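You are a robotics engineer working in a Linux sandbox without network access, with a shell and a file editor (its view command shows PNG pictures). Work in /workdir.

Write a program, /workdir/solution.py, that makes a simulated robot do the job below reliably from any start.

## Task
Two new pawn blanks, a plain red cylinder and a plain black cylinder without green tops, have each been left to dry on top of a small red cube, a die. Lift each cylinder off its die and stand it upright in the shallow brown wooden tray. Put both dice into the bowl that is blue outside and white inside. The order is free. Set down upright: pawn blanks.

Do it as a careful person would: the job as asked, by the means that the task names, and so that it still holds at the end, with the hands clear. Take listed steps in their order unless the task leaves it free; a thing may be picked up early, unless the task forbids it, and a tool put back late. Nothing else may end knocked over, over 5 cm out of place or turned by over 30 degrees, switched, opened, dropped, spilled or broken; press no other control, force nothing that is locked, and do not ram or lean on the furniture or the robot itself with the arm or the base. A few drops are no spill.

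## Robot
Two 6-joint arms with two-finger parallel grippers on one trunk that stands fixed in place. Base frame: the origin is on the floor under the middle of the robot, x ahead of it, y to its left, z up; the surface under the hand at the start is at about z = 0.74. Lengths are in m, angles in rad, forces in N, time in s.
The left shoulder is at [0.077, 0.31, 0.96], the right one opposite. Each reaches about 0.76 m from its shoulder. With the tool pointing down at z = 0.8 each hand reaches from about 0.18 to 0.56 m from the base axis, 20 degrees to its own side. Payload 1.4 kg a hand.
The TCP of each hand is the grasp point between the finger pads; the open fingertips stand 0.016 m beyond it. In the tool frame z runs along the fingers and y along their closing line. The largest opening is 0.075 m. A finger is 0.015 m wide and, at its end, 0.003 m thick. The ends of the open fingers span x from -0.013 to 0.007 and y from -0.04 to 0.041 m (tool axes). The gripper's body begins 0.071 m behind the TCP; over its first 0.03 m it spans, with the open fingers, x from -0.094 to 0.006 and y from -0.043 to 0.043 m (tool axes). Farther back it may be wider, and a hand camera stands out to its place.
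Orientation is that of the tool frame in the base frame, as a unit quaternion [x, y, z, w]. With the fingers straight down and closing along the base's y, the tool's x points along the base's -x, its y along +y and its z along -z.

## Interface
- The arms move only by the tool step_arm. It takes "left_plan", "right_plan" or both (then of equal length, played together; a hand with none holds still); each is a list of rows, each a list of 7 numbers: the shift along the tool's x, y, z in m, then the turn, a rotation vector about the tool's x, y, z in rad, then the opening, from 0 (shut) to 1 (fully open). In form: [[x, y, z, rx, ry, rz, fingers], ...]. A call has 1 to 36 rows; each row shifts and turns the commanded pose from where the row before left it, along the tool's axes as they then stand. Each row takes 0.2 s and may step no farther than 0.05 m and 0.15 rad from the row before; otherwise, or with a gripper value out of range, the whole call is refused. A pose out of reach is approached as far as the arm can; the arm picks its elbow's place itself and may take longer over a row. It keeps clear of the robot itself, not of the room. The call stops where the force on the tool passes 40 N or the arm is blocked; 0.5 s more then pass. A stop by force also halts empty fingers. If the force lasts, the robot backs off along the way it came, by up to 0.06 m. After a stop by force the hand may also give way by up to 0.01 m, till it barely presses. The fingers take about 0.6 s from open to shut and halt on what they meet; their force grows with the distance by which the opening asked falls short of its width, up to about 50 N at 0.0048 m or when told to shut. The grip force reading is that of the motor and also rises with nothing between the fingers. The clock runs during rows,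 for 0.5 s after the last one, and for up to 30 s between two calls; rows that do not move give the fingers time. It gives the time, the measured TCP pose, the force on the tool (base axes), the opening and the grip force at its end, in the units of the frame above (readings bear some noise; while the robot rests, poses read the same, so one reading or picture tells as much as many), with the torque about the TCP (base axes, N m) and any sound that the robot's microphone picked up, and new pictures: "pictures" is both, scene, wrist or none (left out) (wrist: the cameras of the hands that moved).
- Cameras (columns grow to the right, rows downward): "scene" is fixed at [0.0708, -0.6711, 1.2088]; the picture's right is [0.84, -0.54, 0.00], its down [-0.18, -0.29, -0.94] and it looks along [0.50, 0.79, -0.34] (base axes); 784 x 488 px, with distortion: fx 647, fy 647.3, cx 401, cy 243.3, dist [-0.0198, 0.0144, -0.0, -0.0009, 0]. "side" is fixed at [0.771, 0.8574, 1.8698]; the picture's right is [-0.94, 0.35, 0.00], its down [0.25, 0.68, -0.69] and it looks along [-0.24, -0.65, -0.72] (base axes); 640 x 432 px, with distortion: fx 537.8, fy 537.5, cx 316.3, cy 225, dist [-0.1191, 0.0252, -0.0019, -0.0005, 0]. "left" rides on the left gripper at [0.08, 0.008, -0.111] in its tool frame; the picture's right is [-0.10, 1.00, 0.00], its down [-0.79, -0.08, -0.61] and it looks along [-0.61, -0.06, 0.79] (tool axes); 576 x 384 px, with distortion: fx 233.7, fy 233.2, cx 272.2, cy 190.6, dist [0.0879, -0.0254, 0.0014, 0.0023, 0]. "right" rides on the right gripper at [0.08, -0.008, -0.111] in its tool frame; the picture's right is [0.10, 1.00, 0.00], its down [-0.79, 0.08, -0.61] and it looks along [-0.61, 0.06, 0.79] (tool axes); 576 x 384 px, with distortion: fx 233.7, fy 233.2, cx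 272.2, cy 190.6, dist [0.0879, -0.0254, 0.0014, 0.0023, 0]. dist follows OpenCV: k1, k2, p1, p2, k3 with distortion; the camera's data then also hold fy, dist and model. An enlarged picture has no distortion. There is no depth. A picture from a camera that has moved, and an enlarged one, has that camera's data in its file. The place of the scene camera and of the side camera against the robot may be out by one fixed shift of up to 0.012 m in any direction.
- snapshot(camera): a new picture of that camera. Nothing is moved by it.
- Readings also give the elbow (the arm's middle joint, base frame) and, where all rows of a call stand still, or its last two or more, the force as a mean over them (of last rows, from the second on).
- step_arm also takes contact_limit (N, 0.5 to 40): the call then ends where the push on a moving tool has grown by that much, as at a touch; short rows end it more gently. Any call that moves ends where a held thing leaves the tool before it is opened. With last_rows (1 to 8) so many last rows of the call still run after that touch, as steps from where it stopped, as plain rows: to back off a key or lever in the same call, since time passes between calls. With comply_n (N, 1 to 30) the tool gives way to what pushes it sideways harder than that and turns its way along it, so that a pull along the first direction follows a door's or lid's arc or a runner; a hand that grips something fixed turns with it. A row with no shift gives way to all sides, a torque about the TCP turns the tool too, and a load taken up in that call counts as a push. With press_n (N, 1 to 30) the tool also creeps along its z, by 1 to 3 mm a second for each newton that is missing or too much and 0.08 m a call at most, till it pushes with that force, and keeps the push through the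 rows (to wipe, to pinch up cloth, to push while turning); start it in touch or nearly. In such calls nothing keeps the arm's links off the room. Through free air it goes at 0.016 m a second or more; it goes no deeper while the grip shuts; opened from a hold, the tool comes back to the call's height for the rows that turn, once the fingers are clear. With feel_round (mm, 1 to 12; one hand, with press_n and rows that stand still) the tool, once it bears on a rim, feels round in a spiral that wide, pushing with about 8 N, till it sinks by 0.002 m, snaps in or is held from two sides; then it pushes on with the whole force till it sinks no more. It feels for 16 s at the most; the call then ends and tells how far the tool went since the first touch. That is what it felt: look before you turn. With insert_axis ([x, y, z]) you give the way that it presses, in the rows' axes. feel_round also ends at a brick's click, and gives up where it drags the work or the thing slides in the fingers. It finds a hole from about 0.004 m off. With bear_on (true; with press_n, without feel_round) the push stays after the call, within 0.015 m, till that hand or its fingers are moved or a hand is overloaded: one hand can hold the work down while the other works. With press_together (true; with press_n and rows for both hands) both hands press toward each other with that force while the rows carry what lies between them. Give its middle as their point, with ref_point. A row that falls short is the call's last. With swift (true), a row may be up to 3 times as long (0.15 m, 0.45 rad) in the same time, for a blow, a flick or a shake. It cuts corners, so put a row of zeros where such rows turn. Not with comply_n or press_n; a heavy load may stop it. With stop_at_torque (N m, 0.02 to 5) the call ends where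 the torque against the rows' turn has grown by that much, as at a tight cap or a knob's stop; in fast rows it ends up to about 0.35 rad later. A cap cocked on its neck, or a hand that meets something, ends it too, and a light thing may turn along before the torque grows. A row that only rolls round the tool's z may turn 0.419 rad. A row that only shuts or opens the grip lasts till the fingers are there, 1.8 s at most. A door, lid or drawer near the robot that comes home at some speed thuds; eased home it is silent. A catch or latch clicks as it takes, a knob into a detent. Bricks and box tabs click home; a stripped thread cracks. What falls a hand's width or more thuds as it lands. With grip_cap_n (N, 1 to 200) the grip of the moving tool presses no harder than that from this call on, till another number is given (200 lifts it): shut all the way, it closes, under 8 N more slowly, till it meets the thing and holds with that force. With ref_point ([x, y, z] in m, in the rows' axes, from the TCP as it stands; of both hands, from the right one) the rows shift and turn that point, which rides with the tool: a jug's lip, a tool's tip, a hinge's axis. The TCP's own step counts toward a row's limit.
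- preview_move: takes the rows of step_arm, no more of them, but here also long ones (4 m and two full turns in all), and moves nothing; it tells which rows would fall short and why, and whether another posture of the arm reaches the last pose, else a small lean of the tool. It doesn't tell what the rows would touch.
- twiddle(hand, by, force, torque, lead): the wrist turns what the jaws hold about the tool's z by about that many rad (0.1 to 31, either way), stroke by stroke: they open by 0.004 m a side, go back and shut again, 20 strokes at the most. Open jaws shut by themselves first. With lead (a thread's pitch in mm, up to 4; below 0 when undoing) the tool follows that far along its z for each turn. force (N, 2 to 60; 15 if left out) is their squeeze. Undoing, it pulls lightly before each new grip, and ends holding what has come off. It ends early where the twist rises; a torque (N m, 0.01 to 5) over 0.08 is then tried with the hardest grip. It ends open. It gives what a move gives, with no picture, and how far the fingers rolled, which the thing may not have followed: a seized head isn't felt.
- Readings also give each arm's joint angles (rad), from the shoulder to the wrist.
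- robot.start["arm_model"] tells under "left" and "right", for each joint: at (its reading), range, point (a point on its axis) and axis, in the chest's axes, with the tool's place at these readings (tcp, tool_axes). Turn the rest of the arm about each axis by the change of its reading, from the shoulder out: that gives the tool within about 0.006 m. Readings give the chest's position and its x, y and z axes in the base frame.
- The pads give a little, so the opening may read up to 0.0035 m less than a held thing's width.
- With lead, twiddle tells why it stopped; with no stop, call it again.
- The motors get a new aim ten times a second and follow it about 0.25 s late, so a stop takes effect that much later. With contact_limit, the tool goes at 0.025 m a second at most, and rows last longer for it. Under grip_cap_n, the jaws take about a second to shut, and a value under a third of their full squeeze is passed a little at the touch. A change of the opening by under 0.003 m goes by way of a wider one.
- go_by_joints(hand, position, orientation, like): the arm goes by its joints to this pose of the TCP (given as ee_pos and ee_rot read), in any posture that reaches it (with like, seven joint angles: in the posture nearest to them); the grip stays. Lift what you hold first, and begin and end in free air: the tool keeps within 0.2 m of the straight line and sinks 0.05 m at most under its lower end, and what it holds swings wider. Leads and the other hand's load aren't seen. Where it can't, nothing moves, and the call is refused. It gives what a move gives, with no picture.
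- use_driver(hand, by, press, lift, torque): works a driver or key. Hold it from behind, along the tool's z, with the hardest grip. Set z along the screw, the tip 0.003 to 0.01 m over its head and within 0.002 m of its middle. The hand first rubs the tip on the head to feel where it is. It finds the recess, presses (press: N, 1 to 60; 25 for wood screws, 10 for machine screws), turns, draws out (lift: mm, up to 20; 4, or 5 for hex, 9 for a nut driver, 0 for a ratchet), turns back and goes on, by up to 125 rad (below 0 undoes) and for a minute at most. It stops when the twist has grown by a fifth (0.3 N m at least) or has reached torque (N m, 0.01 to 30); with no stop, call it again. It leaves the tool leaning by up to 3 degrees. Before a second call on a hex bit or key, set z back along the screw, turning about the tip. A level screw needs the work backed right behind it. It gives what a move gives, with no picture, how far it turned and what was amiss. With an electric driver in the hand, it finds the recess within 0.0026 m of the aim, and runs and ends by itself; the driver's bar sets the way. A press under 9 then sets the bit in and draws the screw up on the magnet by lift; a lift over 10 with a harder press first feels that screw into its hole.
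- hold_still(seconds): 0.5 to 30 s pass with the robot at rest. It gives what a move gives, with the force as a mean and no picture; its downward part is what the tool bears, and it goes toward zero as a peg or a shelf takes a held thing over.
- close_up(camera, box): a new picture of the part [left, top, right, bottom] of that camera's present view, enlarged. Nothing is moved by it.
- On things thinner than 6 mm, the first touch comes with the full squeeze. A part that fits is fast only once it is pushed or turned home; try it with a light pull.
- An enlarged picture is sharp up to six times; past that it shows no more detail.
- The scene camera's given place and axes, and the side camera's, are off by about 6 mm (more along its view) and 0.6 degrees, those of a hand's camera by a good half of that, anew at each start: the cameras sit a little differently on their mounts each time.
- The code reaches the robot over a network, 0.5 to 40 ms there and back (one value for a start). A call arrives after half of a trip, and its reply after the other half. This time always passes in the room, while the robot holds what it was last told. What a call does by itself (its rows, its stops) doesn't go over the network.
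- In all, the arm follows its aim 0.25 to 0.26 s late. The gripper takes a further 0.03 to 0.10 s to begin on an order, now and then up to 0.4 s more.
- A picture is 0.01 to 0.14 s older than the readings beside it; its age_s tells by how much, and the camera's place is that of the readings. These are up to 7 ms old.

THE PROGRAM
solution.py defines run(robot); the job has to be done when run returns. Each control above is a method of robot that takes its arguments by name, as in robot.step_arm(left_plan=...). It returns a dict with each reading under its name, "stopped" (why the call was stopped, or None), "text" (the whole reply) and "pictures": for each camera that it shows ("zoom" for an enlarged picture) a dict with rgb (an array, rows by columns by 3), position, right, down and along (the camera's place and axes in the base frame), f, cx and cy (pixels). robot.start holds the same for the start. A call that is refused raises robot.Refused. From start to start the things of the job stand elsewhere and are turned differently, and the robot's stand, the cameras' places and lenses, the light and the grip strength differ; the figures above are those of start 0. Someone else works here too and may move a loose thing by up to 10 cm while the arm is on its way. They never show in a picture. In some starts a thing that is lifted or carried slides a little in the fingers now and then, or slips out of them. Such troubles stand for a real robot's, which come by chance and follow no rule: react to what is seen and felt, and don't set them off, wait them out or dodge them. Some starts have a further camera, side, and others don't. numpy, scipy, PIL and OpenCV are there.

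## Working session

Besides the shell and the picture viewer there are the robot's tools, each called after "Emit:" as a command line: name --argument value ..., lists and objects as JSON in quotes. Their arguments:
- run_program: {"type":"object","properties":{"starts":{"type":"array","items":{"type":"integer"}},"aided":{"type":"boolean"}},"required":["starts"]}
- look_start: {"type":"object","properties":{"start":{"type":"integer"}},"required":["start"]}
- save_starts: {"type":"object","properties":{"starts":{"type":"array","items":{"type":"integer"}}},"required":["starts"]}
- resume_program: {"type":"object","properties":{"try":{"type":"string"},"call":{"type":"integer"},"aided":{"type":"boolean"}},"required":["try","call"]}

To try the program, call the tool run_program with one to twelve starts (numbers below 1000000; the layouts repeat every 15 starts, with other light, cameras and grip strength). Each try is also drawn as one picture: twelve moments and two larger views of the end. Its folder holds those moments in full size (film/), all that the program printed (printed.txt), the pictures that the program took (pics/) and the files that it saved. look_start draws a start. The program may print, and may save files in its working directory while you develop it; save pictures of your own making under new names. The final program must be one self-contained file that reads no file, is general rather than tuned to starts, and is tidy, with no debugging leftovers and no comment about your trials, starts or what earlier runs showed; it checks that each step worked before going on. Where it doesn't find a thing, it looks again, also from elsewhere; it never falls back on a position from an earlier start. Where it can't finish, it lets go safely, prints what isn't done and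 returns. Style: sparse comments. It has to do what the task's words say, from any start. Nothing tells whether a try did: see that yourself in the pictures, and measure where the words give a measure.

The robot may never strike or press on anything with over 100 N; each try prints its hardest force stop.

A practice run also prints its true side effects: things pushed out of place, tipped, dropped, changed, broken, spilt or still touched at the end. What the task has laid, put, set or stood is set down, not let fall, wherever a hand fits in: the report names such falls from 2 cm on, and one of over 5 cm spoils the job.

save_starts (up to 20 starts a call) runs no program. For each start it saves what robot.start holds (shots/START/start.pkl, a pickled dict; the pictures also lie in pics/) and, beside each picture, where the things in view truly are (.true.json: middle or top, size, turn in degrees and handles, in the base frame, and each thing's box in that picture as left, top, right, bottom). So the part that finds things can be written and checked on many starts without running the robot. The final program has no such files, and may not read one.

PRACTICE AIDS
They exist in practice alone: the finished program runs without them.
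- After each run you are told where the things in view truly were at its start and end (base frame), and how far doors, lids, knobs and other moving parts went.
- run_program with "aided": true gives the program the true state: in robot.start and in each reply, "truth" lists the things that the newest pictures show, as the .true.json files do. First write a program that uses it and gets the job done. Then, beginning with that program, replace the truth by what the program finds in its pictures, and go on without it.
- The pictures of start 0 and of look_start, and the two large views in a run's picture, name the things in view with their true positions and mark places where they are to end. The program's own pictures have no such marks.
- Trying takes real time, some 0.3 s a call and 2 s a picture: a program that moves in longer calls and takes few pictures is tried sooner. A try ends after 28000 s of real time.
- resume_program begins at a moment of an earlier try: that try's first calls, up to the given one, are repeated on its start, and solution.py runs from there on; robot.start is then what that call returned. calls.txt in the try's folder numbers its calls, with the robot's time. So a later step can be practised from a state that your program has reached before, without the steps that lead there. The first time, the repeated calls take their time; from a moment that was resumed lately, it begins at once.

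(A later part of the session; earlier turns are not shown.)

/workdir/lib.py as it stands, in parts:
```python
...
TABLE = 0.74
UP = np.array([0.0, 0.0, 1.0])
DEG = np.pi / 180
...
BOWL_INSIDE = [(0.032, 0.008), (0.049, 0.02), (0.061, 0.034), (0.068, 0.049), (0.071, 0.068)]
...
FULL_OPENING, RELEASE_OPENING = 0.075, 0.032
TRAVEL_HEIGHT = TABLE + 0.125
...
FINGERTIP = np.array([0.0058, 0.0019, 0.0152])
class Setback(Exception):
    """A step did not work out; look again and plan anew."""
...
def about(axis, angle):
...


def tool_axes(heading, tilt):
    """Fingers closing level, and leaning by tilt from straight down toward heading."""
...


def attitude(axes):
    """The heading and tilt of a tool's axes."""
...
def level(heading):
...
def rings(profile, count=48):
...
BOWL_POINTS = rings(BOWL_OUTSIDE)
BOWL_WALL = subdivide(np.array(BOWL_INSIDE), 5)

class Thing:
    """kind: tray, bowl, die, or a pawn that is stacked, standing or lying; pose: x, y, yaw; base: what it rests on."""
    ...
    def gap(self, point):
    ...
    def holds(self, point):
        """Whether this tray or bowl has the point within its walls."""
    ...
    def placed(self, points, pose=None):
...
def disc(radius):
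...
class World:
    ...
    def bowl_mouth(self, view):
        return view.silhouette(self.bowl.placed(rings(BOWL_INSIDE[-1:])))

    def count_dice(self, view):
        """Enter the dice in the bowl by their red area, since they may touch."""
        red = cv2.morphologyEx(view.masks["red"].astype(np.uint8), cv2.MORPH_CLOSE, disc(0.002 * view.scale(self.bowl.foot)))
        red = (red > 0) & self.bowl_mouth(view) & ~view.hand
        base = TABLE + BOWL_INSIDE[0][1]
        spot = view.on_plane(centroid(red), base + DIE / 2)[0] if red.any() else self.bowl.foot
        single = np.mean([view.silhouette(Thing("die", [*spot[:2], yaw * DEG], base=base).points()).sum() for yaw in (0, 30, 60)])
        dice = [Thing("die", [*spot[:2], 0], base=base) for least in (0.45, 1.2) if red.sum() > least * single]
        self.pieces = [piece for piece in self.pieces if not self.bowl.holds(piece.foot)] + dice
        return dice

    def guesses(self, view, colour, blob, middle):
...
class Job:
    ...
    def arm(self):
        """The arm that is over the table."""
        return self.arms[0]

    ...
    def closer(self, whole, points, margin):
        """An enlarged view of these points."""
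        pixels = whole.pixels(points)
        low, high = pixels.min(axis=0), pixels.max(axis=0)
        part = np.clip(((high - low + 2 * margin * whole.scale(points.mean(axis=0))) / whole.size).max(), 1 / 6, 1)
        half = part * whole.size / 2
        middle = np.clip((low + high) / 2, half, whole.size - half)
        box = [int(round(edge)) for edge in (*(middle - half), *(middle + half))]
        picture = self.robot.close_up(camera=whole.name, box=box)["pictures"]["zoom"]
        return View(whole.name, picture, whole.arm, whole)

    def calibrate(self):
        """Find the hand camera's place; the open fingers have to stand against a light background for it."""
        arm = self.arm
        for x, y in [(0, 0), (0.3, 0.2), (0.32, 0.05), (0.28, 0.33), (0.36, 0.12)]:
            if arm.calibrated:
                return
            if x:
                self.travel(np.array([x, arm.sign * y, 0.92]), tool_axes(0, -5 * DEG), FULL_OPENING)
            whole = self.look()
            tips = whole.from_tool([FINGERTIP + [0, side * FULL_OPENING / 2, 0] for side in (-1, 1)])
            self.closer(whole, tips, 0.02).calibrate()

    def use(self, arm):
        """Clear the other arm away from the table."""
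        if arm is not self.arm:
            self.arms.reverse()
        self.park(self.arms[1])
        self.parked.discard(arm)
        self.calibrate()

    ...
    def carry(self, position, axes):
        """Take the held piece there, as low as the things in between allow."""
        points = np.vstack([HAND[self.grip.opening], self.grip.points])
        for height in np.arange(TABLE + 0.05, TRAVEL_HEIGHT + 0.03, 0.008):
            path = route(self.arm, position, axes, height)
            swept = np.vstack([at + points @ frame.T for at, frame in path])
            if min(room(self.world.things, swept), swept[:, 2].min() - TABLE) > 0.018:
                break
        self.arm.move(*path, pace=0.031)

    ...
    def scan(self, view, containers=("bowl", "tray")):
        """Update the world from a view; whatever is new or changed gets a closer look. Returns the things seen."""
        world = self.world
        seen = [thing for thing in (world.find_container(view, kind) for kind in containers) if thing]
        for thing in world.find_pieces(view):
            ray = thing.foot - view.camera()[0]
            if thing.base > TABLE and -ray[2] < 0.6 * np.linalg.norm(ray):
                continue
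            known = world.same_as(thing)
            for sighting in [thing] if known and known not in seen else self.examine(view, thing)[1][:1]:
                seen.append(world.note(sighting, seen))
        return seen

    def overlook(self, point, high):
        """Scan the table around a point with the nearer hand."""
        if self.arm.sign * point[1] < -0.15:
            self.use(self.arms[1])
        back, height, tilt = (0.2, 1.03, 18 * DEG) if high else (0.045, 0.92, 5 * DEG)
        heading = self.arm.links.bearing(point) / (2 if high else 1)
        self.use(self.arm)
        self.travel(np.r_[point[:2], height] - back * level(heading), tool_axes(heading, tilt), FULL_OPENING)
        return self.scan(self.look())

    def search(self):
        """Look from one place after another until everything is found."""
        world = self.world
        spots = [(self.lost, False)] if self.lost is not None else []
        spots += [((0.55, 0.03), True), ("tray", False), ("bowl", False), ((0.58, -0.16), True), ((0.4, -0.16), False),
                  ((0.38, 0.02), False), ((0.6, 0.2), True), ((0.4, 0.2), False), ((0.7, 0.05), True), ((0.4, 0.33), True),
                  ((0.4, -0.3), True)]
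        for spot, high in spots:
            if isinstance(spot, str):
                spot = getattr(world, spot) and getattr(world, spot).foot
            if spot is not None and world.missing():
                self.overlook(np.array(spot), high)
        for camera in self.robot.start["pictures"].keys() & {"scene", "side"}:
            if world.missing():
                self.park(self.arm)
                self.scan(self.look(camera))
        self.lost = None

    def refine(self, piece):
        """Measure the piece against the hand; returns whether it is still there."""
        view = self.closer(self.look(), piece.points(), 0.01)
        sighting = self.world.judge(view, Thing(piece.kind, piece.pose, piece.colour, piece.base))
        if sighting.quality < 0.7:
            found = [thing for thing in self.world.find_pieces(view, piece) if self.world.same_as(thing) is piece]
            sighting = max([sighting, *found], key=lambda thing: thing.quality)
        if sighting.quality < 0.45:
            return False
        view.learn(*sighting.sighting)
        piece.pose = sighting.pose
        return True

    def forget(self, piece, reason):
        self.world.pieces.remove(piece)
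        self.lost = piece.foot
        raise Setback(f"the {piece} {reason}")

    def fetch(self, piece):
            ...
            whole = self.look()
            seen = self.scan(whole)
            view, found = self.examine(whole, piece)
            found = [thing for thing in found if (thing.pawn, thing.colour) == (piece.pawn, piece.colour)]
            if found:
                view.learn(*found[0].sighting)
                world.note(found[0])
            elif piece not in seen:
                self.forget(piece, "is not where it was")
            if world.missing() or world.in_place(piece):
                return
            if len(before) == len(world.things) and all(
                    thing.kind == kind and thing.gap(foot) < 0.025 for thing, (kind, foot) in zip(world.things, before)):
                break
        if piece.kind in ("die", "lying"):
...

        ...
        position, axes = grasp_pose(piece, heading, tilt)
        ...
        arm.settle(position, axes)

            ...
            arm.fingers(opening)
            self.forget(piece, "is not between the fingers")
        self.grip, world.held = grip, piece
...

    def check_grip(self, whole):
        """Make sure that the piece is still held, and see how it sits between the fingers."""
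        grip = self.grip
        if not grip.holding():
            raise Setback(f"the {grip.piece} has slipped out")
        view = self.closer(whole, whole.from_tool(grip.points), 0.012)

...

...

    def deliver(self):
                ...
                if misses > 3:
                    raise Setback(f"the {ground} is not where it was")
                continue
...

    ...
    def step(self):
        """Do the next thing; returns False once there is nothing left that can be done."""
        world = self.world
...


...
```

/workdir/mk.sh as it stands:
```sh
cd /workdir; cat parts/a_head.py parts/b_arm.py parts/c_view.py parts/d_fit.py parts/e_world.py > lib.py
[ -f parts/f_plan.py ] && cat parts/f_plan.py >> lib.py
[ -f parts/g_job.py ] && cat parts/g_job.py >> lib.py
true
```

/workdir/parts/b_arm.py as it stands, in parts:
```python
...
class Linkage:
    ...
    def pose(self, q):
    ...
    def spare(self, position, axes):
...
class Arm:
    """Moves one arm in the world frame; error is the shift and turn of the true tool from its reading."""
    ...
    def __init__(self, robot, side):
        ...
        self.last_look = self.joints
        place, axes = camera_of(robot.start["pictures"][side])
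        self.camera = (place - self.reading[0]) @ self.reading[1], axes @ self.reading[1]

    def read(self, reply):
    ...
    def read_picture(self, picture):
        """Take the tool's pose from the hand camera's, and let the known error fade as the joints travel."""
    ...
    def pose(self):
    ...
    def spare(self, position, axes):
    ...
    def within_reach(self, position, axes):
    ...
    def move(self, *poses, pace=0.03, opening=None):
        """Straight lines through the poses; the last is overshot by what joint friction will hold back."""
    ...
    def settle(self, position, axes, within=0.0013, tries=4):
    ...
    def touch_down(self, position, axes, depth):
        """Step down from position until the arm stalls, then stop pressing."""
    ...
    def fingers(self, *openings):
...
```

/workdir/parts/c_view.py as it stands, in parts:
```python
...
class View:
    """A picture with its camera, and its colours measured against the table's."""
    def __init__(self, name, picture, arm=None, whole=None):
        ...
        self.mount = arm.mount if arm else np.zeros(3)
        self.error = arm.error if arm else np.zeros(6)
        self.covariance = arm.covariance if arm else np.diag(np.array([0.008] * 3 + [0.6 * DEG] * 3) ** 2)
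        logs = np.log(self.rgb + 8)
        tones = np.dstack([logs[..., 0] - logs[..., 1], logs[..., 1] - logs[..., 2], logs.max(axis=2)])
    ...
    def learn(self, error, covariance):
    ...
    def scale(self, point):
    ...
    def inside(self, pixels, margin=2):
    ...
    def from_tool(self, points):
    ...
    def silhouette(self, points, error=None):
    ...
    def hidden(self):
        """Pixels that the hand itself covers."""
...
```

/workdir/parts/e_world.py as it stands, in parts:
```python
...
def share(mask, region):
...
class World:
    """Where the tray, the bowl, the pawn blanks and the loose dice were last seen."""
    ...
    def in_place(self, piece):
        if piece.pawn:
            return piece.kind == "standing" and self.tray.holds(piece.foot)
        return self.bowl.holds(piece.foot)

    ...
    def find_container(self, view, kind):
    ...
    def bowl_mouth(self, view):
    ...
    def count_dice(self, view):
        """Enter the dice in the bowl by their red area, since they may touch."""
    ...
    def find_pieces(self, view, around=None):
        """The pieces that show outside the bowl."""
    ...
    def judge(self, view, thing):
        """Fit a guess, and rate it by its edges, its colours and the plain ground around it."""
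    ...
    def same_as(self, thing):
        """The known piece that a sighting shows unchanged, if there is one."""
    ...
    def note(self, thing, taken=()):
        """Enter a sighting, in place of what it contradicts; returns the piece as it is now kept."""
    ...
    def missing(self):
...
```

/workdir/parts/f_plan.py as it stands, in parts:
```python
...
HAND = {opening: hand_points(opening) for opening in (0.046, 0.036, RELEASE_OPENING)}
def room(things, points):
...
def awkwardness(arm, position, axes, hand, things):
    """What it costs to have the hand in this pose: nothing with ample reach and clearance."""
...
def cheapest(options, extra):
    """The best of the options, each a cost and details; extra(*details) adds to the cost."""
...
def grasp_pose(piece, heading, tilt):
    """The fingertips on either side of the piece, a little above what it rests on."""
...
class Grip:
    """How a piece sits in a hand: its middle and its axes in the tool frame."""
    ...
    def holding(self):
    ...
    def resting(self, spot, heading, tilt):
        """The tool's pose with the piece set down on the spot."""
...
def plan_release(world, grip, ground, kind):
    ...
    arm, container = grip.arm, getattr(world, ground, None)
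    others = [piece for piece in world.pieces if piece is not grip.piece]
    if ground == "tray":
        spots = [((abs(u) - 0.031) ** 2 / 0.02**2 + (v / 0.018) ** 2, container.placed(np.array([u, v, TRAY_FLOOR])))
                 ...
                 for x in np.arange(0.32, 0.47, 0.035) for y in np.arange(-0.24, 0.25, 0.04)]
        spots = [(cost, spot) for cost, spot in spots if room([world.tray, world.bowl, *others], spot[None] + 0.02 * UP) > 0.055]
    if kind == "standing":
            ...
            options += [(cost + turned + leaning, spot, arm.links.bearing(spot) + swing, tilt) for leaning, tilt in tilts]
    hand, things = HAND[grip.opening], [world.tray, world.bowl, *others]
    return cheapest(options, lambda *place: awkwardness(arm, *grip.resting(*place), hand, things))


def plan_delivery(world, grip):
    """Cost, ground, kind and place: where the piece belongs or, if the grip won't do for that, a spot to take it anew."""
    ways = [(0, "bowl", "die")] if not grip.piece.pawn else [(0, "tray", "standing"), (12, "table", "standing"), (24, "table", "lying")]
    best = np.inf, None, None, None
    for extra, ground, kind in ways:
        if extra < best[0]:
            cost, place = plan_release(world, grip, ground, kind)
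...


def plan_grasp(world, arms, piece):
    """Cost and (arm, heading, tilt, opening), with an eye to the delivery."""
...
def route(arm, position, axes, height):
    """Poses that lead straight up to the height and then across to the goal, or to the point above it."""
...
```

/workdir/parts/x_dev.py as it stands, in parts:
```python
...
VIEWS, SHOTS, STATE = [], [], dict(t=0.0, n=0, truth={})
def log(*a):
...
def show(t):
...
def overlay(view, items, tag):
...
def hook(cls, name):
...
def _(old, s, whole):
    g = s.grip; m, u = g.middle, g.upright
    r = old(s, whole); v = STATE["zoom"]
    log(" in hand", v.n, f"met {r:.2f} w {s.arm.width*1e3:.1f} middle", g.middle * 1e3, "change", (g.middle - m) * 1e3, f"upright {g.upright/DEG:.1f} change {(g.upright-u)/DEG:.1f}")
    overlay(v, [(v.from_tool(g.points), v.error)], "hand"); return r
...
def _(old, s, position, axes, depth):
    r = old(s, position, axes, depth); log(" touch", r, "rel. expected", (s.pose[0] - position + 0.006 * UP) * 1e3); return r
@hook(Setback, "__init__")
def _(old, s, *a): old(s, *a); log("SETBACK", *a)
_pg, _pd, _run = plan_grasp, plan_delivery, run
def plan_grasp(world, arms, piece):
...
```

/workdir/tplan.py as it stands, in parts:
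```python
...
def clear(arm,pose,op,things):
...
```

```bash
cd /workdir && cat > parts/g_job.py <<'EOF'


class Job:
    def __init__(self, robot):
        self.robot, self.world = robot, World()
        self.arms = [Arm(robot, side) for side in ("left", "right")]
        self.parked = set()
        self.grip = self.lost = None
        self.checked = False

    @property
    def arm(self):
        """The arm that is over the table."""
        return self.arms[0]

    def look(self, camera=None):
        arm = None if camera else self.arm
        name = camera or arm.side
        picture = self.robot.snapshot(camera=name)["pictures"][name]
        if arm:
            arm.read_picture(picture)
        view = View(name, picture, arm)
        if arm and self.grip:
            self.check_grip(view)
        return self.without_load(view)

    def closer(self, whole, points, margin):
        """An enlarged view of these points."""
        pixels = whole.pixels(points)
        low, high = pixels.min(axis=0), pixels.max(axis=0)
        part = np.clip(((high - low + 2 * margin * whole.scale(points.mean(axis=0))) / whole.size).max(), 1 / 6, 1)
        half = part * whole.size / 2
        middle = np.clip((low + high) / 2, half, whole.size - half)
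        box = [int(round(edge)) for edge in (*(middle - half), *(middle + half))]
        picture = self.robot.close_up(camera=whole.name, box=box)["pictures"]["zoom"]
        return self.without_load(View(whole.name, picture, whole.arm, whole))

    def without_load(self, view):
        if view.arm and self.grip:
            middle = self.grip.middle
            view.hand |= view.silhouette(view.from_tool(middle + 1.35 * (self.grip.points - middle)))
        return view

    def check_grip(self, whole):
        """Make sure that the piece is still held, and see how it sits between the fingers."""
        grip = self.grip
        if not grip.holding():
            raise Setback(f"the {grip.piece} has slipped out")
        view = self.closer(whole, whole.from_tool(grip.points), 0.016)
        view.hand = view.hidden()

        def place(points, x):
            return view.from_tool(points @ (about(1, x[3]) @ grip.axes).T + grip.middle + x[:3])

        mean, fits = np.r_[np.zeros(4), view.error], []
        for slide in (0.003, 0.008):
            prior = np.diag(np.r_[1.3 * slide, 0.001, 1.3 * slide, 50 * slide, [1e-5] * 6] ** 2)
            reach = slide * view.scale(view.from_tool(grip.middle))
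            fits.append(fit(view, [(grip.shape, grip.piece.colour)], place, mean, mean, prior, reach, 0.00015))
            if fits[-1][2] > 0.7:
                break
        x, _, met = max(fits, key=lambda result: result[2])
        if met > 0.5:
            grip.middle, grip.axes = grip.middle + x[:3], about(1, x[3]) @ grip.axes

    def calibrate(self):
        """Find the hand camera's place; the open fingers have to stand against a light background for it."""
        arm = self.arm
        for spot in [None, (0.3, 0.2), (0.32, 0.05), (0.28, 0.33), (0.36, 0.12)]:
            if arm.calibrated:
                return
            if spot:
                self.park(self.arms[1])
                self.travel(np.array([spot[0], arm.sign * spot[1], 0.92]), tool_axes(0, -5 * DEG), FULL_OPENING)
            whole = self.look()
            tips = whole.from_tool([FINGERTIP + [0, side * FULL_OPENING / 2, 0] for side in (-1, 1)])
            self.closer(whole, tips, 0.02).calibrate()

    def use(self, arm):
        """Clear the other arm away from the table."""
        if arm is not self.arm:
            self.arms.reverse()
        self.park(self.arms[1])

    def park(self, arm):
        if arm not in self.parked:
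            path = route(arm, np.array([0.3, 0.46 * arm.sign, 1.0]), tool_axes(0.3 * arm.sign, 0.05), TRAVEL_HEIGHT + 0.03)
            arm.move(*path, pace=0.045)
            self.parked.add(arm)

    def travel(self, position, axes, opening):
        """Go up, across and, if the goal is lower, down."""
        arm = self.arm
        self.parked.discard(arm)
        path = route(arm, position, axes, TRAVEL_HEIGHT)
        if arm.pose[0][2] < TRAVEL_HEIGHT - 0.02:
            arm.move(path[0], pace=0.02)
        arm.move(*path[1:], arm.within_reach(position, axes), pace=0.035, opening=None if self.grip else opening)

    def carry(self, position, axes):
        """Take the held piece there, as low as the things in between allow."""
        points = np.vstack([HAND[self.grip.opening], self.grip.points])
        for height in np.arange(TABLE + 0.05, TRAVEL_HEIGHT + 0.03, 0.008):
            path = route(self.arm, position, axes, height)
            swept = np.vstack([at + points @ frame.T for at, frame in path])
            if min(room(self.world.things, swept), swept[:, 2].min() - TABLE) > 0.018:
                break
        self.arm.move(*path, pace=0.031)

    def examine(self, whole, thing):
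        """Look closely at what lies there; returns the view and the sightings, the nearest first."""
        view = self.closer(whole, thing.points(), 0.018)
        found = sorted(self.world.find_pieces(view, thing), key=lambda piece: piece.gap(thing.foot))
        return view, [piece for piece in found if piece.quality > 0.5]

    def scan(self, view):
        """Update the world from a view; whatever is new or changed gets a closer look. Returns the things seen."""
        world = self.world
        seen = [thing for thing in (world.find_container(view, kind) for kind in ("bowl", "tray")) if thing]
        if world.bowl in seen:
            floor = world.bowl.placed(rings([(0.028, 0.012), (0.028, 0.024)]))
            if view.inside(view.pixels(floor)).all() and share(world.bowl_mouth(view) & ~view.hand, view.silhouette(floor)) > 0.97:
                seen += world.count_dice(self.closer(view, floor, 0.015))
        for thing in world.find_pieces(view):
            ray = thing.foot - view.camera()[0]
            if thing.base > TABLE and -ray[2] < 0.7 * np.linalg.norm(ray):
                continue
            known = world.same_as(thing)
            if known and known not in seen:
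                seen.append(world.note(thing, seen))
            elif view.inside(view.pixels(thing.points()), 0.012 * view.scale(thing.foot)).all():
                seen += [world.note(sighting, seen) for sighting in self.examine(view, thing)[1][:1]]
        return seen

    def overlook(self, point, wide=False):
        """Scan the table around a point with the nearer hand."""
        point = np.r_[point[:2], TABLE]
        self.use(self.arms[1] if self.arm.sign * point[1] < -0.15 and not self.grip else self.arm)
        bearing = self.arm.links.bearing(point)
        stance = (bearing / 2, 0.5, 43 * DEG) if wide else (bearing, 0.32, 22 * DEG)
        self.travel(*vantage(self.arm, point, *stance), FULL_OPENING)
        return self.scan(self.look())

    def search(self):
        """Look from one place after another until everything is found."""
        world = self.world
        spots = [(self.lost, False), ((0.54, 0.03), True), ("tray", False), ("bowl", False), ((0.54, -0.17), True),
                 ((0.42, -0.17), False), ((0.4, 0.02), False), ((0.56, 0.2), True), ((0.42, 0.2), False),
                 ((0.68, 0.05), True), ((0.45, 0.35), True), ((0.45, -0.33), True)]
        self.lost = None
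        for spot, wide in spots:
            if isinstance(spot, str):
                spot = getattr(world, spot) and getattr(world, spot).foot
            if spot is not None and world.missing():
                self.overlook(spot, wide)
        for camera in ("scene", "side"):
            if world.missing() and camera in self.robot.start["pictures"] and not self.grip:
                self.park(self.arm)
                self.scan(self.look(camera))

    def confirm(self, point):
        """Look down on a spot, and forget a piece that should show there but does not."""
        seen = self.overlook(point)
        for piece in self.world.pieces:
            if piece.gap(point) < 0.07 and piece not in seen:
                self.forget(piece, "does not show where it was left")

    def forget(self, piece, reason):
        self.world.pieces.remove(piece)
        self.lost = piece.foot
        raise Setback(f"the {piece} {reason}")

    def refine(self, piece):
        """Measure the piece against the hand; returns whether it is still there."""
        view = self.closer(self.look(), piece.points(), 0.014)
        sighting = self.world.judge(view, Thing(piece.kind, piece.pose, piece.colour, piece.base))
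        if sighting.quality < 0.7:
            found = [thing for thing in self.world.find_pieces(view, piece) if self.world.same_as(thing) is piece]
            sighting = max([sighting, *found], key=lambda thing: thing.quality)
        if sighting.quality < 0.45:
            return False
        view.learn(*sighting.sighting)
        piece.pose = sighting.pose
        return True

    def approach(self, piece):
        """Plan a grasp and check the scene from above it; returns heading, tilt and opening, or None if it has changed."""
        world = self.world
        _, plan = plan_grasp(world, self.arms, piece)
        if plan is None:
            self.forget(piece, "cannot be taken where it is")
        arm, heading, _, opening = plan
        before = [(thing.kind, thing.foot) for thing in world.things]
        self.use(arm)
        self.travel(*vantage(arm, piece.foot + 0.015 * UP, heading, 0.22, 38 * DEG), opening)
        whole = self.look()
        seen = self.scan(whole)
        view, found = self.examine(whole, piece)
        found = [thing for thing in found if (thing.pawn, thing.colour) == (piece.pawn, piece.colour)]
        if found:
            view.learn(*found[0].sighting)
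            world.note(found[0])
        elif piece not in seen:
            self.forget(piece, "is not where it was")
        now = [(thing.kind, thing.foot) for thing in world.things]
        same = all(any(kind == other and np.linalg.norm(foot - spot) < 0.03 for other, spot in before) for kind, foot in now)
        _, plan = plan_grasp(world, [arm], piece)
        if same and plan and abs(plan[1] - heading) < 50 * DEG:
            return plan[1:]
        return None

    def fetch(self, piece):
        plan = self.approach(piece)
        if plan is None:
            return
        world, arm = self.world, self.arm
        heading, tilt, opening = plan
        position, axes = grasp_pose(piece, heading, tilt)
        self.travel(position + 0.04 * UP, axes, opening)
        for heights in ((0.022, 0.006), (0.001,)):
            if not self.refine(piece) or np.linalg.norm(grasp_pose(piece, heading, tilt)[0] - position) > 0.02:
                self.forget(piece, "is not where it was")
            position, axes = grasp_pose(piece, heading, tilt)
            arm.move(*[(position + height * UP, axes) for height in heights], pace=0.01)
        arm.settle(position, axes)

        grip = Grip(arm, piece, *arm.pose)
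        arm.fingers(*[grip.width + gap for gap in (0.014, 0.007, 0.002)], 0)
        if not grip.holding():
            arm.fingers(opening)
            self.forget(piece, "is not between the fingers")
        self.grip, world.held = grip, piece
        world.pieces.remove(piece)
        if piece.kind == "stacked":
            world.pieces.append(Thing("die", piece.pose))
            piece.kind = "standing"
        arm.move((arm.pose[0] + 0.006 * UP, axes), (arm.pose[0] + 0.03 * UP, axes), pace=0.01)

    def hover(self, ground, place):
        """Carry the piece over its place and look; backs away for a wider view if the tray or bowl does not show."""
        position, axes = self.grip.resting(*place)
        back, height = {"bowl": (0.02, 0.105), "tray": (0.03, 0.07), "table": (0.0, 0.06)}[ground]
        for away in (0, 0.04, 0.1):
            self.carry(np.r_[position[:2], TABLE + height + away] - (back + away / 2) * level(place[1]), axes)
            seen = self.scan(self.look())
            if ground == "table" or getattr(self.world, ground) in seen:
                return
        setattr(self.world, ground, None)
        raise Setback(f"the {ground} is not where it was")

    def deliver(self):
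        world, grip = self.world, self.grip
        self.look()
        _, ground, kind, place = plan_delivery(world, grip)
        for _ in range(4):
            if place is None:
                break
            container = getattr(world, ground, None)
            self.hover(ground, place)
            moved = container and getattr(world, ground).gap(container.foot) > 0.03
            before = ground
            _, ground, kind, place = plan_delivery(world, grip)
            if ground == before and not moved:
                self.confirm(self.set_down(kind, place).foot)
                return
        raise Setback(f"found no way to set the {grip.piece} down")

    def set_down(self, kind, place):
        """Lower the held piece until it rests, let go and lift the hand; returns the piece as it is left."""
        world, grip, arm = self.world, self.grip, self.arm
        spot, heading, _ = place
        position, axes = grip.resting(*place)
        self.carry(position + 0.03 * UP, axes)
        arm.move(arm.within_reach(position + 0.03 * UP, axes), (position + 0.008 * UP, axes), pace=0.012)
        arm.settle(position + 0.006 * UP, axes, within=0.0025, tries=2)
        arm.touch_down(position + 0.006 * UP, axes, 0.014 if spot[2] < world.floor(spot) + 0.003 else 0.003)
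        if not grip.holding() or arm.pose[0][2] > position[2] + 0.012:
            raise Setback(f"the {grip.piece} did not come down on its place")
        middle = arm.pose[0] + arm.pose[1] @ grip.middle
        arm.fingers(grip.width + 0.004, grip.width + 0.009, grip.opening)
        self.grip = world.held = None
        piece = Thing(kind, [*middle[:2], heading + np.pi / 2 * grip.by_ends], grip.piece.colour, world.floor(middle))
        world.pieces.append(piece)
        arm.move(arm.within_reach(arm.pose[0] + 0.04 * UP, axes), pace=0.012)
        return piece

    def recover(self):
        """After a setback, find out whether the piece is still held."""
        if self.grip:
            self.arm.fingers(0)
            if not self.grip.holding():
                self.lost, opening = self.arm.pose[0], self.grip.opening
                self.grip = self.world.held = None
                self.arm.fingers(opening)

    def open_items(self):
        world = self.world
        pieces = [piece for piece in world.pieces if not world.in_place(piece)]
        return sorted(pieces, key=lambda piece: (not piece.pawn, piece.kind == "stacked", piece.gap(self.arm.links.base)))

    def step(self):
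        """Do the next thing; returns False once there is nothing left that can be done."""
        world = self.world
        if world.missing() and not (self.grip and world.tray and world.bowl):
            self.search()
        if not (world.tray and world.bowl):
            return False
        if self.grip:
            self.deliver()
        elif self.open_items():
            self.checked = False
            self.fetch(self.open_items()[0])
        elif not self.checked:
            self.confirm(world.tray.foot)
            self.checked = True
        else:
            return False
        return True

    def work(self):
        for _ in self.arms:
            self.arms.reverse()
            self.calibrate()
        setbacks, shaken = 0, False
        for _ in range(50):
            try:
                if shaken:
                    shaken = False
                    self.recover()
                if setbacks > 10 or not self.step():
                    return
            except Setback as setback:
                print(f"Trying again: {setback}.")
                setbacks, shaken = setbacks + 1, True

    def withdraw(self):
        """Leave anything that is still held on the table, and get the hand clear."""
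        if self.grip:
            _, _, kind, place = plan_delivery(self.world, self.grip, aside=True)
            if place:
                self.set_down(kind, place)
        self.park(self.arm)

    def report(self):
        world = self.world
        undone = [f"the {piece} is not in its place" for piece in (*self.open_items(), world.held) if piece]
        undone += [f"no {name} was found" for name in world.missing()]
        print("Not done: " + "; ".join(undone) + "." if undone else "Both pawn blanks stand in the tray and both dice lie in the bowl.")


def run(robot):
    job = Job(robot)
    for stage in (job.work, job.withdraw):
        try:
            stage()
        except (Setback, robot.Refused) as trouble:
            print(f"Stopped: {trouble}.")
    job.report()
EOF
python3 - <<'EOF'
def sub(f,a,b,n=1):
    s=open(f).read(); assert s.count(a)>=1,(f,a); assert n==0 or s.count(a)==n,(f,a,s.count(a)); open(f,'w').write(s.replace(a,b))
f='parts/f_plan.py'
sub(f,'''def plan_delivery(world, grip):
''','''def plan_delivery(world, grip, aside=False):
''')
sub(f,'''    ways = [(0, "bowl", "die")] if not grip.piece.pawn else [(0, "tray", "standing"), (12, "table", "standing"), (24, "table", "lying")]
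    best = np.inf, None, None, None
    for extra, ground, kind in ways:
''','''    ways = [(0, "bowl", "die"), (60, "table", "die")]
    if grip.piece.pawn:
        ways = [(0, "tray", "standing"), (12, "table", "standing"), (24, "table", "lying")]
    best = np.inf, None, None, None
    for extra, ground, kind in ways[aside:]:
''')
sub(f,'''    others = [piece for piece in world.pieces if piece is not grip.piece]
''','''    things = [thing for thing in world.things if thing is not grip.piece]
    others = [thing for thing in things if thing.small]
''')
sub(f,'room([world.tray, world.bowl, *others], spot','room(things, spot')
sub(f,'''    hand, things = HAND[grip.opening], [world.tray, world.bowl, *others]
    return cheapest(options, lambda *place: awkwardness(arm, *grip.resting(*place), hand, things))''',
'''    return cheapest(options, lambda *place: awkwardness(arm, *grip.resting(*place), HAND[grip.opening], things))''')
s=open(f).read()
s+='''

def vantage(arm, point, heading, distance, wanted):
    """A pose that shows the point clear of the fingers, at a slant as near to the wanted one as the arm allows."""
    options = []
    for slant in np.arange(16, 66, 3) * DEG:
        axes = tool_axes(heading, slant - 17 * DEG)
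        position = point + distance * (np.cos(slant) * UP - np.sin(slant) * level(heading)) - axes @ arm.camera[0]
        position[2] = max(position[2], TRAVEL_HEIGHT)
        reached = position[0] > 0.25 and arm.spare(position, axes) > 0.008
        options.append((abs(slant - wanted) - 2 * reached, position, axes))
    return min(options, key=lambda option: option[0])[1:]
'''
open(f,'w').write(s)
f='parts/e_world.py'
sub(f,'''        if piece.pawn:
            return piece.kind == "standing" and self.tray.holds(piece.foot)
        return self.bowl.holds(piece.foot)''','''        container = self.tray if piece.pawn else self.bowl
        return piece.kind in ("standing", "die") and container is not None and container.holds(piece.foot)''')
f='parts/c_view.py'
sub(f,'''        self.error = arm.error if arm else np.zeros(6)
        self.covariance = arm.covariance if arm else np.diag(np.array([0.008] * 3 + [0.6 * DEG] * 3) ** 2)
''','''        self.error, self.covariance = np.zeros(6), np.diag(np.array([0.008] * 3 + [0.6 * DEG] * 3) ** 2)
        if source := arm or whole:
            self.error, self.covariance = source.error, source.covariance
''')
f='parts/x_dev.py'
sub(f,'''    g = s.grip; m, u = g.middle, g.upright
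    r = old(s, whole); v = STATE["zoom"]''','''    g = s.grip; m, u = g.middle, g.upright; STATE["fits"] = []
    old(s, whole); v = STATE["zoom"]; r = max(STATE["fits"])''')
sub(f,'''f"met {r:.2f} w''','''f"met {r:.2f}/{len(STATE['fits'])} w''')
sub(f,'''_pg, _pd, _run =''','''_fit = fit
def fit(*a):
    r = _fit(*a); STATE.setdefault("fits", []).append(r[2]); return r
@hook(World, "count_dice")
def _(old, s, view):
    r = old(s, view); red = cv2.morphologyEx(view.masks["red"].astype(np.uint8), cv2.MORPH_CLOSE, disc(0.002 * view.scale(s.bowl.foot))) > 0
    red &= s.bowl_mouth(view) & ~view.hand
    one = np.mean([view.silhouette(Thing("die", [*(r[0] if r else s.bowl).pose[:2], y * DEG], base=TABLE + .008).points()).sum() for y in (0, 30, 60)])
    log(" count", view.n, len(r), f"{red.sum() / one:.2f}")
    if r: overlay(view, [(r[0].points(), view.error)], f"count {len(r)}")
    return r
_pg, _pd, _run =''')
sub(f,'''def plan_delivery(world, grip):
    t = time.time(); r = _pd(world, grip)''','''def plan_delivery(world, grip, **k):
    t = time.time(); r = _pd(world, grip, **k)''')
sub(f,'''r = old(s, position, axes, depth); log(" touch", r, "rel. expected", (s.pose[0] - position + 0.006 * UP) * 1e3); return r''','''old(s, position, axes, depth); log(" touch", "rel. expected", (s.pose[0] - position + 0.006 * UP) * 1e3)''')
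EOF
sh mk.sh; cat > tvant.py <<'EOF'
from tplan import *
for a in arms:
  for nm,pts,f in (('wide',[(0.54,0.03),(0.54,-.17),(.56,.2),(.68,.05),(.45,.35),(.45,-.33)],lambda b:(b/2,.5,43*DEG)),('near',[(.42,-.17),(.4,.02),(.3,0),(.42,.2),(.6,0),(.68,0),(.68,.15),(.73,.15)],lambda b:(b,.32,22*DEG)),('grasp',[(.33,0),(.43,0),(.5,-.15),(.55,0),(.65,.1)],lambda b:(b,.22,38*DEG))):
    o=a.side+' '+nm
    for p in pts:
        if a.sign*p[1]<-.15: continue
        p=np.r_[p,TABLE];q,ax=vantage(a,p,*f(a.links.bearing(p)))
        o+=f' | {p[0]},{p[1]}: {q[0]:.2f} {q[1]:.2f} {q[2]:.2f} t{attitude(ax)[1]/DEG:.0f} s{a.spare(q,ax)*1e3:.0f}'
    print(o)
for s in range(15):
    W=world(s);print(s,W.tray.pose[:2],W.bowl.pose[:2],W.pieces[0].pose[:2])
EOF
python3 tvant.py
```

```text
left wide | 0.54,0.03: 0.32 0.08 1.04 t26 s102 | 0.56,0.2: 0.34 0.21 1.04 t26 s137 | 0.68,0.05: 0.46 0.08 1.04 t26 s26 | 0.45,0.35: 0.26 0.33 1.06 t20 s143
left near | 0.4,0.02: 0.37 0.03 0.93 t5 s50 | 0.3,0.0: 0.27 0.02 0.93 t5 s99 | 0.42,0.2: 0.39 0.20 0.93 t5 s108 | 0.6,0.0: 0.52 0.04 0.91 t23 s22 | 0.68,0.0: 0.57 0.04 0.90 t32 s24 | 0.68,0.15: 0.58 0.17 0.91 t26 s26 | 0.73,0.15: 0.62 0.17 0.90 t32 s26
left grasp | 0.33,0.0: 0.31 0.01 0.86 t20 s162 | 0.43,0.0: 0.41 0.01 0.86 t20 s94 | 0.5,-0.15: 0.47 -0.13 0.86 t32 s19 | 0.55,0.0: 0.52 0.01 0.86 t23 s19 | 0.65,0.1: 0.61 0.11 0.86 t32 s25
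right wide | 0.54,0.03: 0.33 -0.03 1.04 t26 s77 | 0.54,-0.17: 0.32 -0.19 1.04 t26 s143 | 0.68,0.05: 0.45 -0.00 1.03 t29 s17 | 0.45,-0.33: 0.26 -0.31 1.06 t20 s145
right near | 0.42,-0.17: 0.39 -0.17 0.93 t5 s101 | 0.4,0.02: 0.37 0.01 0.93 t5 s27 | 0.3,0.0: 0.27 -0.02 0.93 t5 s100 | 0.6,0.0: 0.52 -0.04 0.91 t23 s22 | 0.68,0.0: 0.57 -0.04 0.90 t32 s25 | 0.68,0.15: 0.56 0.08 0.88 t41 s17 | 0.73,0.15: 0.60 0.07 0.86 t47 s17
right grasp | 0.33,0.0: 0.31 -0.01 0.86 t20 s162 | 0.43,0.0: 0.41 -0.01 0.86 t20 s95 | 0.5,-0.15: 0.48 -0.15 0.86 t20 s105 | 0.55,0.0: 0.52 -0.01 0.86 t23 s19 | 0.65,0.1: 0.59 0.07 0.86 t47 s21
0 [0.586 0.088] [ 0.623 -0.167] [0.43 0.05]
1 [0.518 0.158] [ 0.51  -0.065] [0.38 0.1 ]
2 [0.518 0.123] [ 0.606 -0.121] [0.38 0.1 ]
3 [0.623 0.118] [ 0.576 -0.149] [0.43 0.05]
4 [0.59  0.086] [ 0.646 -0.115] [0.48 0.05]
5 [0.573 0.096] [ 0.58  -0.059] [0.43 0.05]
6 [0.731 0.132] [ 0.649 -0.081] [0.48 0.1 ]
7 [0.501 0.09 ] [ 0.6   -0.134] [0.38 0.05]
8 [0.643 0.046] [ 0.577 -0.123] [0.43 0.1 ]
9 [0.634 0.13 ] [ 0.682 -0.045] [0.48 0.15]
10 [0.541 0.193] [ 0.537 -0.003] [0.43 0.15]
11 [0.624 0.063] [ 0.495 -0.142] [0.38 0.05]
12 [0.674 0.148] [ 0.658 -0.094] [0.48 0.1 ]
13 [0.652 0.131] [ 0.612 -0.059] [0.43 0.1 ]
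14 [0.535 0.054] [ 0.562 -0.158] [0.43 0.05]
```

```bash
cd /workdir && python3 - <<'EOF'
def sub(f,a,b,n=1):
    s=open(f).read(); assert s.count(a)>=1,(f,a); assert n==0 or s.count(a)==n,(f,a,s.count(a)); open(f,'w').write(s.replace(a,b))
f='parts/g_job.py'
sub(f,'''        if world.bowl in seen:
            floor = world.bowl.placed(rings([(0.028, 0.012), (0.028, 0.024)]))
            if view.inside(view.pixels(floor)).all() and share(world.bowl_mouth(view) & ~view.hand, view.silhouette(floor)) > 0.97:
                seen += world.count_dice(self.closer(view, floor, 0.015))
''','''        if world.bowl and world.bowl in seen and world.bowl_floor_shown(view) > 0.5:
            any_red = (view.masks["red"] & world.bowl_mouth(view)).any()
            seen += world.count_dice(self.closer(view, world.bowl.placed(BOWL_FLOOR), 0.015) if any_red else view)
''')
sub(f,'''            if piece.gap(point) < 0.07 and piece not in seen:
''','''            if piece.gap(point) < 0.07 and piece not in seen and not (self.world.bowl and self.world.bowl.holds(piece.foot)):
''')
f='parts/d_fit.py'
sub(f,'''BOWL_WALL =''','''BOWL_FLOOR = rings([(0.028, 0.012), (0.028, 0.024)])
BOWL_WALL =''')
f='parts/e_world.py'
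sub(f,'''        return view.silhouette(self.bowl.placed(rings(BOWL_INSIDE[-1:])))
''','''        return view.silhouette(self.bowl.placed(rings(BOWL_INSIDE[-1:]))) & ~view.hand

    def bowl_floor_shown(self, view):
        floor = self.bowl.placed(BOWL_FLOOR)
        return view.inside(view.pixels(floor)).all() * share(self.bowl_mouth(view), view.silhouette(floor))
''')
sub(f,'''(red > 0) & self.bowl_mouth(view) & ~view.hand''','''(red > 0) & self.bowl_mouth(view)''')
sub(f,'''        self.pieces = [piece for piece in self.pieces if not self.bowl.holds(piece.foot)] + dice
        return dice
''','''        others = [piece for piece in self.pieces if not self.bowl.holds(piece.foot)]
        if len(others) + len(dice) < len(self.pieces) and self.bowl_floor_shown(view) < 0.97:
            return []
        self.pieces = others + dice
        return dice
''')
sub(f,'''since they may touch."""''','''since they may touch; the rim may hide known ones."""''')
EOF
sh mk.sh; cat lib.py parts/x_dev.py > solution.py; python3 -c "import lib"; cat > dl.sh <<'EOF'
grep -v "    move\|    fingers" runs/$1/dev.txt | cut -c1-${2:-210}
EOF
```

```text
(no output)
```

Emit:
run_program --starts '[0,6,9]' --aided true

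```text
start 0: the program ran to its end; ended at 562 s after 534 calls; force stops 0; side effects: none; picture: runs/007_start0/film.png
truly, at the start (base frame, m): pawn blank middle [0.43, 0.05, 0.771], turned -90.0 degrees; piece tray top [0.586, 0.088, 0.745], turned 41.0 degrees; pawn blank middle [0.43, -0.1, 0.771], turned -90.0 degrees; dice middle [0.43, 0.05, 0.748], turned -90.0 degrees; bowl middle [0.623, -0.167, 0.774], turned 15.0 degrees; dice middle [0.43, -0.1, 0.748], turned -90.0 degrees; chess rook middle [0.655, 0.498, 0.795], turned -91.0 degrees; kitchen scale tare button middle [0.559, -0.41, 0.759], slid to -0.0 (shut 0.0, open 0.002); chess pawn middle [0.654, 0.529, 0.793], turned -98.0 degrees
truly, at the end (base frame, m): pawn blank middle [0.616, 0.107, 0.76], turned -60.0 degrees; piece tray top [0.586, 0.088, 0.745], turned 41.0 degrees; pawn blank middle [0.564, 0.07, 0.76], turned -82.0 degrees; dice middle [0.638, -0.165, 0.756], turned -77.0 degrees; bowl middle [0.623, -0.167, 0.774], turned 15.0 degrees; dice middle [0.635, -0.166, 0.772], turned -76.0 degrees; work light switch middle [0.542, -0.54, 0.769], turned to 10.0 degrees (shut -10.0, open 10.0); kitchen scale tare button middle [0.559, -0.41, 0.759], slid to -0.0 (shut 0.0, open 0.002); adapter plug middle [0.62, -0.54, 0.788], turned 90.0 degrees; chess rook middle [0.655, 0.498, 0.795], turned -91.0 degrees; chess pawn middle [0.654, 0.529, 0.793], turned -98.0 degrees; chess knight middle [0.682, 0.497, 0.798], turned -60.0 degrees; kitchen scale middle [0.645, -0.355, 0.749], turned -90.0 degrees; chess pawn middle [0.678, 0.528, 0.793], turned -140.0 degrees
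truly, parts that move: kitchen scale tare button slides from 0 (shut) to 2 (open) mm: -0 at the start, -0 to -0 on the way, -0 at the end; work light switch turns from -10 (shut) to 10 (open) degrees: 10 at the start, 10 to 10 on the way, 10 at the end; clock start key slides from 0 (shut) to 2 (open) mm: -0 at the start, -0 to -0 on the way, -0 at the end; clock minutes key slides from 0 (shut) to 2 (open) mm: -0 at the start, -0 to -0 on the way, -0 at the end; clock clear key slides from 0 (shut) to 2 (open) mm: -0 at the start, -0 to -0 on the way, -0 at the end; clock rocker turns from -6 (shut) to 6 (open) degrees: 6 at the start, 6 to 6 on the way, 6 at the end; clock battery lid turns from 0 (shut) to 110 (open) degrees: -0 at the start, -0 to -0 on the way, -0 at the end; top desk pedestal drawer slides from 0 (shut) to 455 (open) mm: 0 at the start, 0 to 0 on the way, 0 at the end
Trying again: the red pawn blank does not show where it was left.
Trying again: the red pawn blank does not show where it was left.
Trying again: the red pawn blank does not show where it was left.
Trying again: the red pawn blank does not show where it was left.
Trying again: the red pawn blank does not show where it was left.
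Trying again: the red pawn blank does not show where it was left.
Trying again: the red pawn blank does not show where it was left.
Trying again: the red pawn blank does not show where it was left.
Trying again: the red pawn blank does not show where it was left.
Not done: no die was found.

start 6: the program ran to its end; ended at 397 s after 335 calls; force stops 0; side effects: none; picture: runs/007_start6/film.png
truly, at the start (base frame, m): pawn blank middle [0.48, 0.1, 0.771], turned -90.0 degrees; piece tray top [0.731, 0.132, 0.745], turned 91.0 degrees; pawn blank middle [0.48, -0.05, 0.771], turned -90.0 degrees; dice middle [0.48, 0.1, 0.748], turned -90.0 degrees; bowl middle [0.649, -0.081, 0.774], turned -173.0 degrees; dice middle [0.48, -0.05, 0.748], turned -90.0 degrees; kitchen scale tare button middle [0.609, -0.36, 0.759], slid to -0.0 (shut 0.0, open 0.002)
truly, at the end (base frame, m): pawn blank middle [0.742, 0.15, 0.76], turned -77.0 degrees; piece tray top [0.737, 0.13, 0.745], turned 92.0 degrees; pawn blank middle [0.728, 0.102, 0.76], turned -44.0 degrees; dice middle [0.48, 0.1, 0.748], turned -90.0 degrees; bowl middle [0.649, -0.081, 0.774], turned -173.0 degrees; dice middle [0.665, -0.077, 0.756], turned -70.0 degrees; work light switch middle [0.592, -0.49, 0.769], turned to 10.0 degrees (shut -10.0, open 10.0); kitchen scale tare button middle [0.609, -0.36, 0.759], slid to -0.0 (shut 0.0, open 0.002); adapter plug middle [0.67, -0.49, 0.788], turned 90.0 degrees
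truly, parts that move: kitchen scale tare button slides from 0 (shut) to 2 (open) mm: -0 at the start, -0 to -0 on the way, -0 at the end; work light switch turns from -10 (shut) to 10 (open) degrees: 10 at the start, 10 to 10 on the way, 10 at the end; clock start key slides from 0 (shut) to 2 (open) mm: -0 at the start, -0 to -0 on the way, -0 at the end; clock minutes key slides from 0 (shut) to 2 (open) mm: -0 at the start, -0 to -0 on the way, -0 at the end; clock clear key slides from 0 (shut) to 2 (open) mm: -0 at the start, -0 to -0 on the way, -0 at the end; clock rocker turns from -6 (shut) to 6 (open) degrees: 6 at the start, 6 to 6 on the way, 6 at the end; clock battery lid turns from 0 (shut) to 110 (open) degrees: -0 at the start, -0 to -0 on the way, -0 at the end; top desk pedestal drawer slides from 0 (shut) to 455 (open) mm: 0 at the start, 0 to 0 on the way, 0 at the end
Trying again: the red pawn blank does not show where it was left.
Trying again: the red pawn blank does not show where it was left.
Not done: the die is not in its place.

start 9: the program ran to its end; ended at 188 s after 189 calls; force stops 0; side effects: dice was let fall 3 cm into its place; picture: runs/007_start9/film.png
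truly, at the start (base frame, m): pawn blank middle [0.48, 0.15, 0.771], turned -90.0 degrees; piece tray top [0.634, 0.13, 0.745], turned -179.0 degrees; pawn blank middle [0.48, 0.0, 0.771], turned -90.0 degrees; dice middle [0.48, 0.15, 0.748], turned -90.0 degrees; bowl middle [0.682, -0.045, 0.774], turned -157.0 degrees; dice middle [0.48, 0.0, 0.748], turned -90.0 degrees
truly, at the end (base frame, m): pawn blank middle [0.606, 0.128, 0.76], turned -74.0 degrees; piece tray top [0.634, 0.13, 0.745], turned -179.0 degrees; pawn blank middle [0.671, 0.13, 0.76], turned -69.0 degrees; dice middle [0.701, -0.041, 0.756], turned 149.0 degrees; bowl middle [0.682, -0.045, 0.774], turned -157.0 degrees; dice middle [0.674, -0.054, 0.756], turned 45.0 degrees; work light switch middle [0.592, -0.44, 0.769], turned to 10.0 degrees (shut -10.0, open 10.0); kitchen scale tare button middle [0.609, -0.31, 0.759], slid to -0.0 (shut 0.0, open 0.002); adapter plug middle [0.67, -0.44, 0.788], turned 90.0 degrees
truly, parts that move: work light switch turns from -10 (shut) to 10 (open) degrees: 10 at the start, 10 to 10 on the way, 10 at the end; kitchen scale tare button slides from 0 (shut) to 2 (open) mm: -0 at the start, -0 to -0 on the way, -0 at the end; clock start key slides from 0 (shut) to 2 (open) mm: -0 at the start, -0 to -0 on the way, -0 at the end; clock minutes key slides from 0 (shut) to 2 (open) mm: -0 at the start, -0 to -0 on the way, -0 at the end; clock clear key slides from 0 (shut) to 2 (open) mm: -0 at the start, -0 to -0 on the way, -0 at the end; clock rocker turns from -6 (shut) to 6 (open) degrees: 6 at the start, 6 to 6 on the way, 6 at the end; clock battery lid turns from 0 (shut) to 110 (open) degrees: -0 at the start, -0 to -0 on the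 way, -0 at the end; top desk pedestal drawer slides from 0 (shut) to 455 (open) mm: 0 at the start, 0 to 0 on the way, 0 at the end
Trying again: the die is not where it was.
Trying again: the die did not come down on its place.
Trying again: the red pawn blank does not show where it was left.
Both pawn blanks stand in the tray and both dice lie in the bowl.
```

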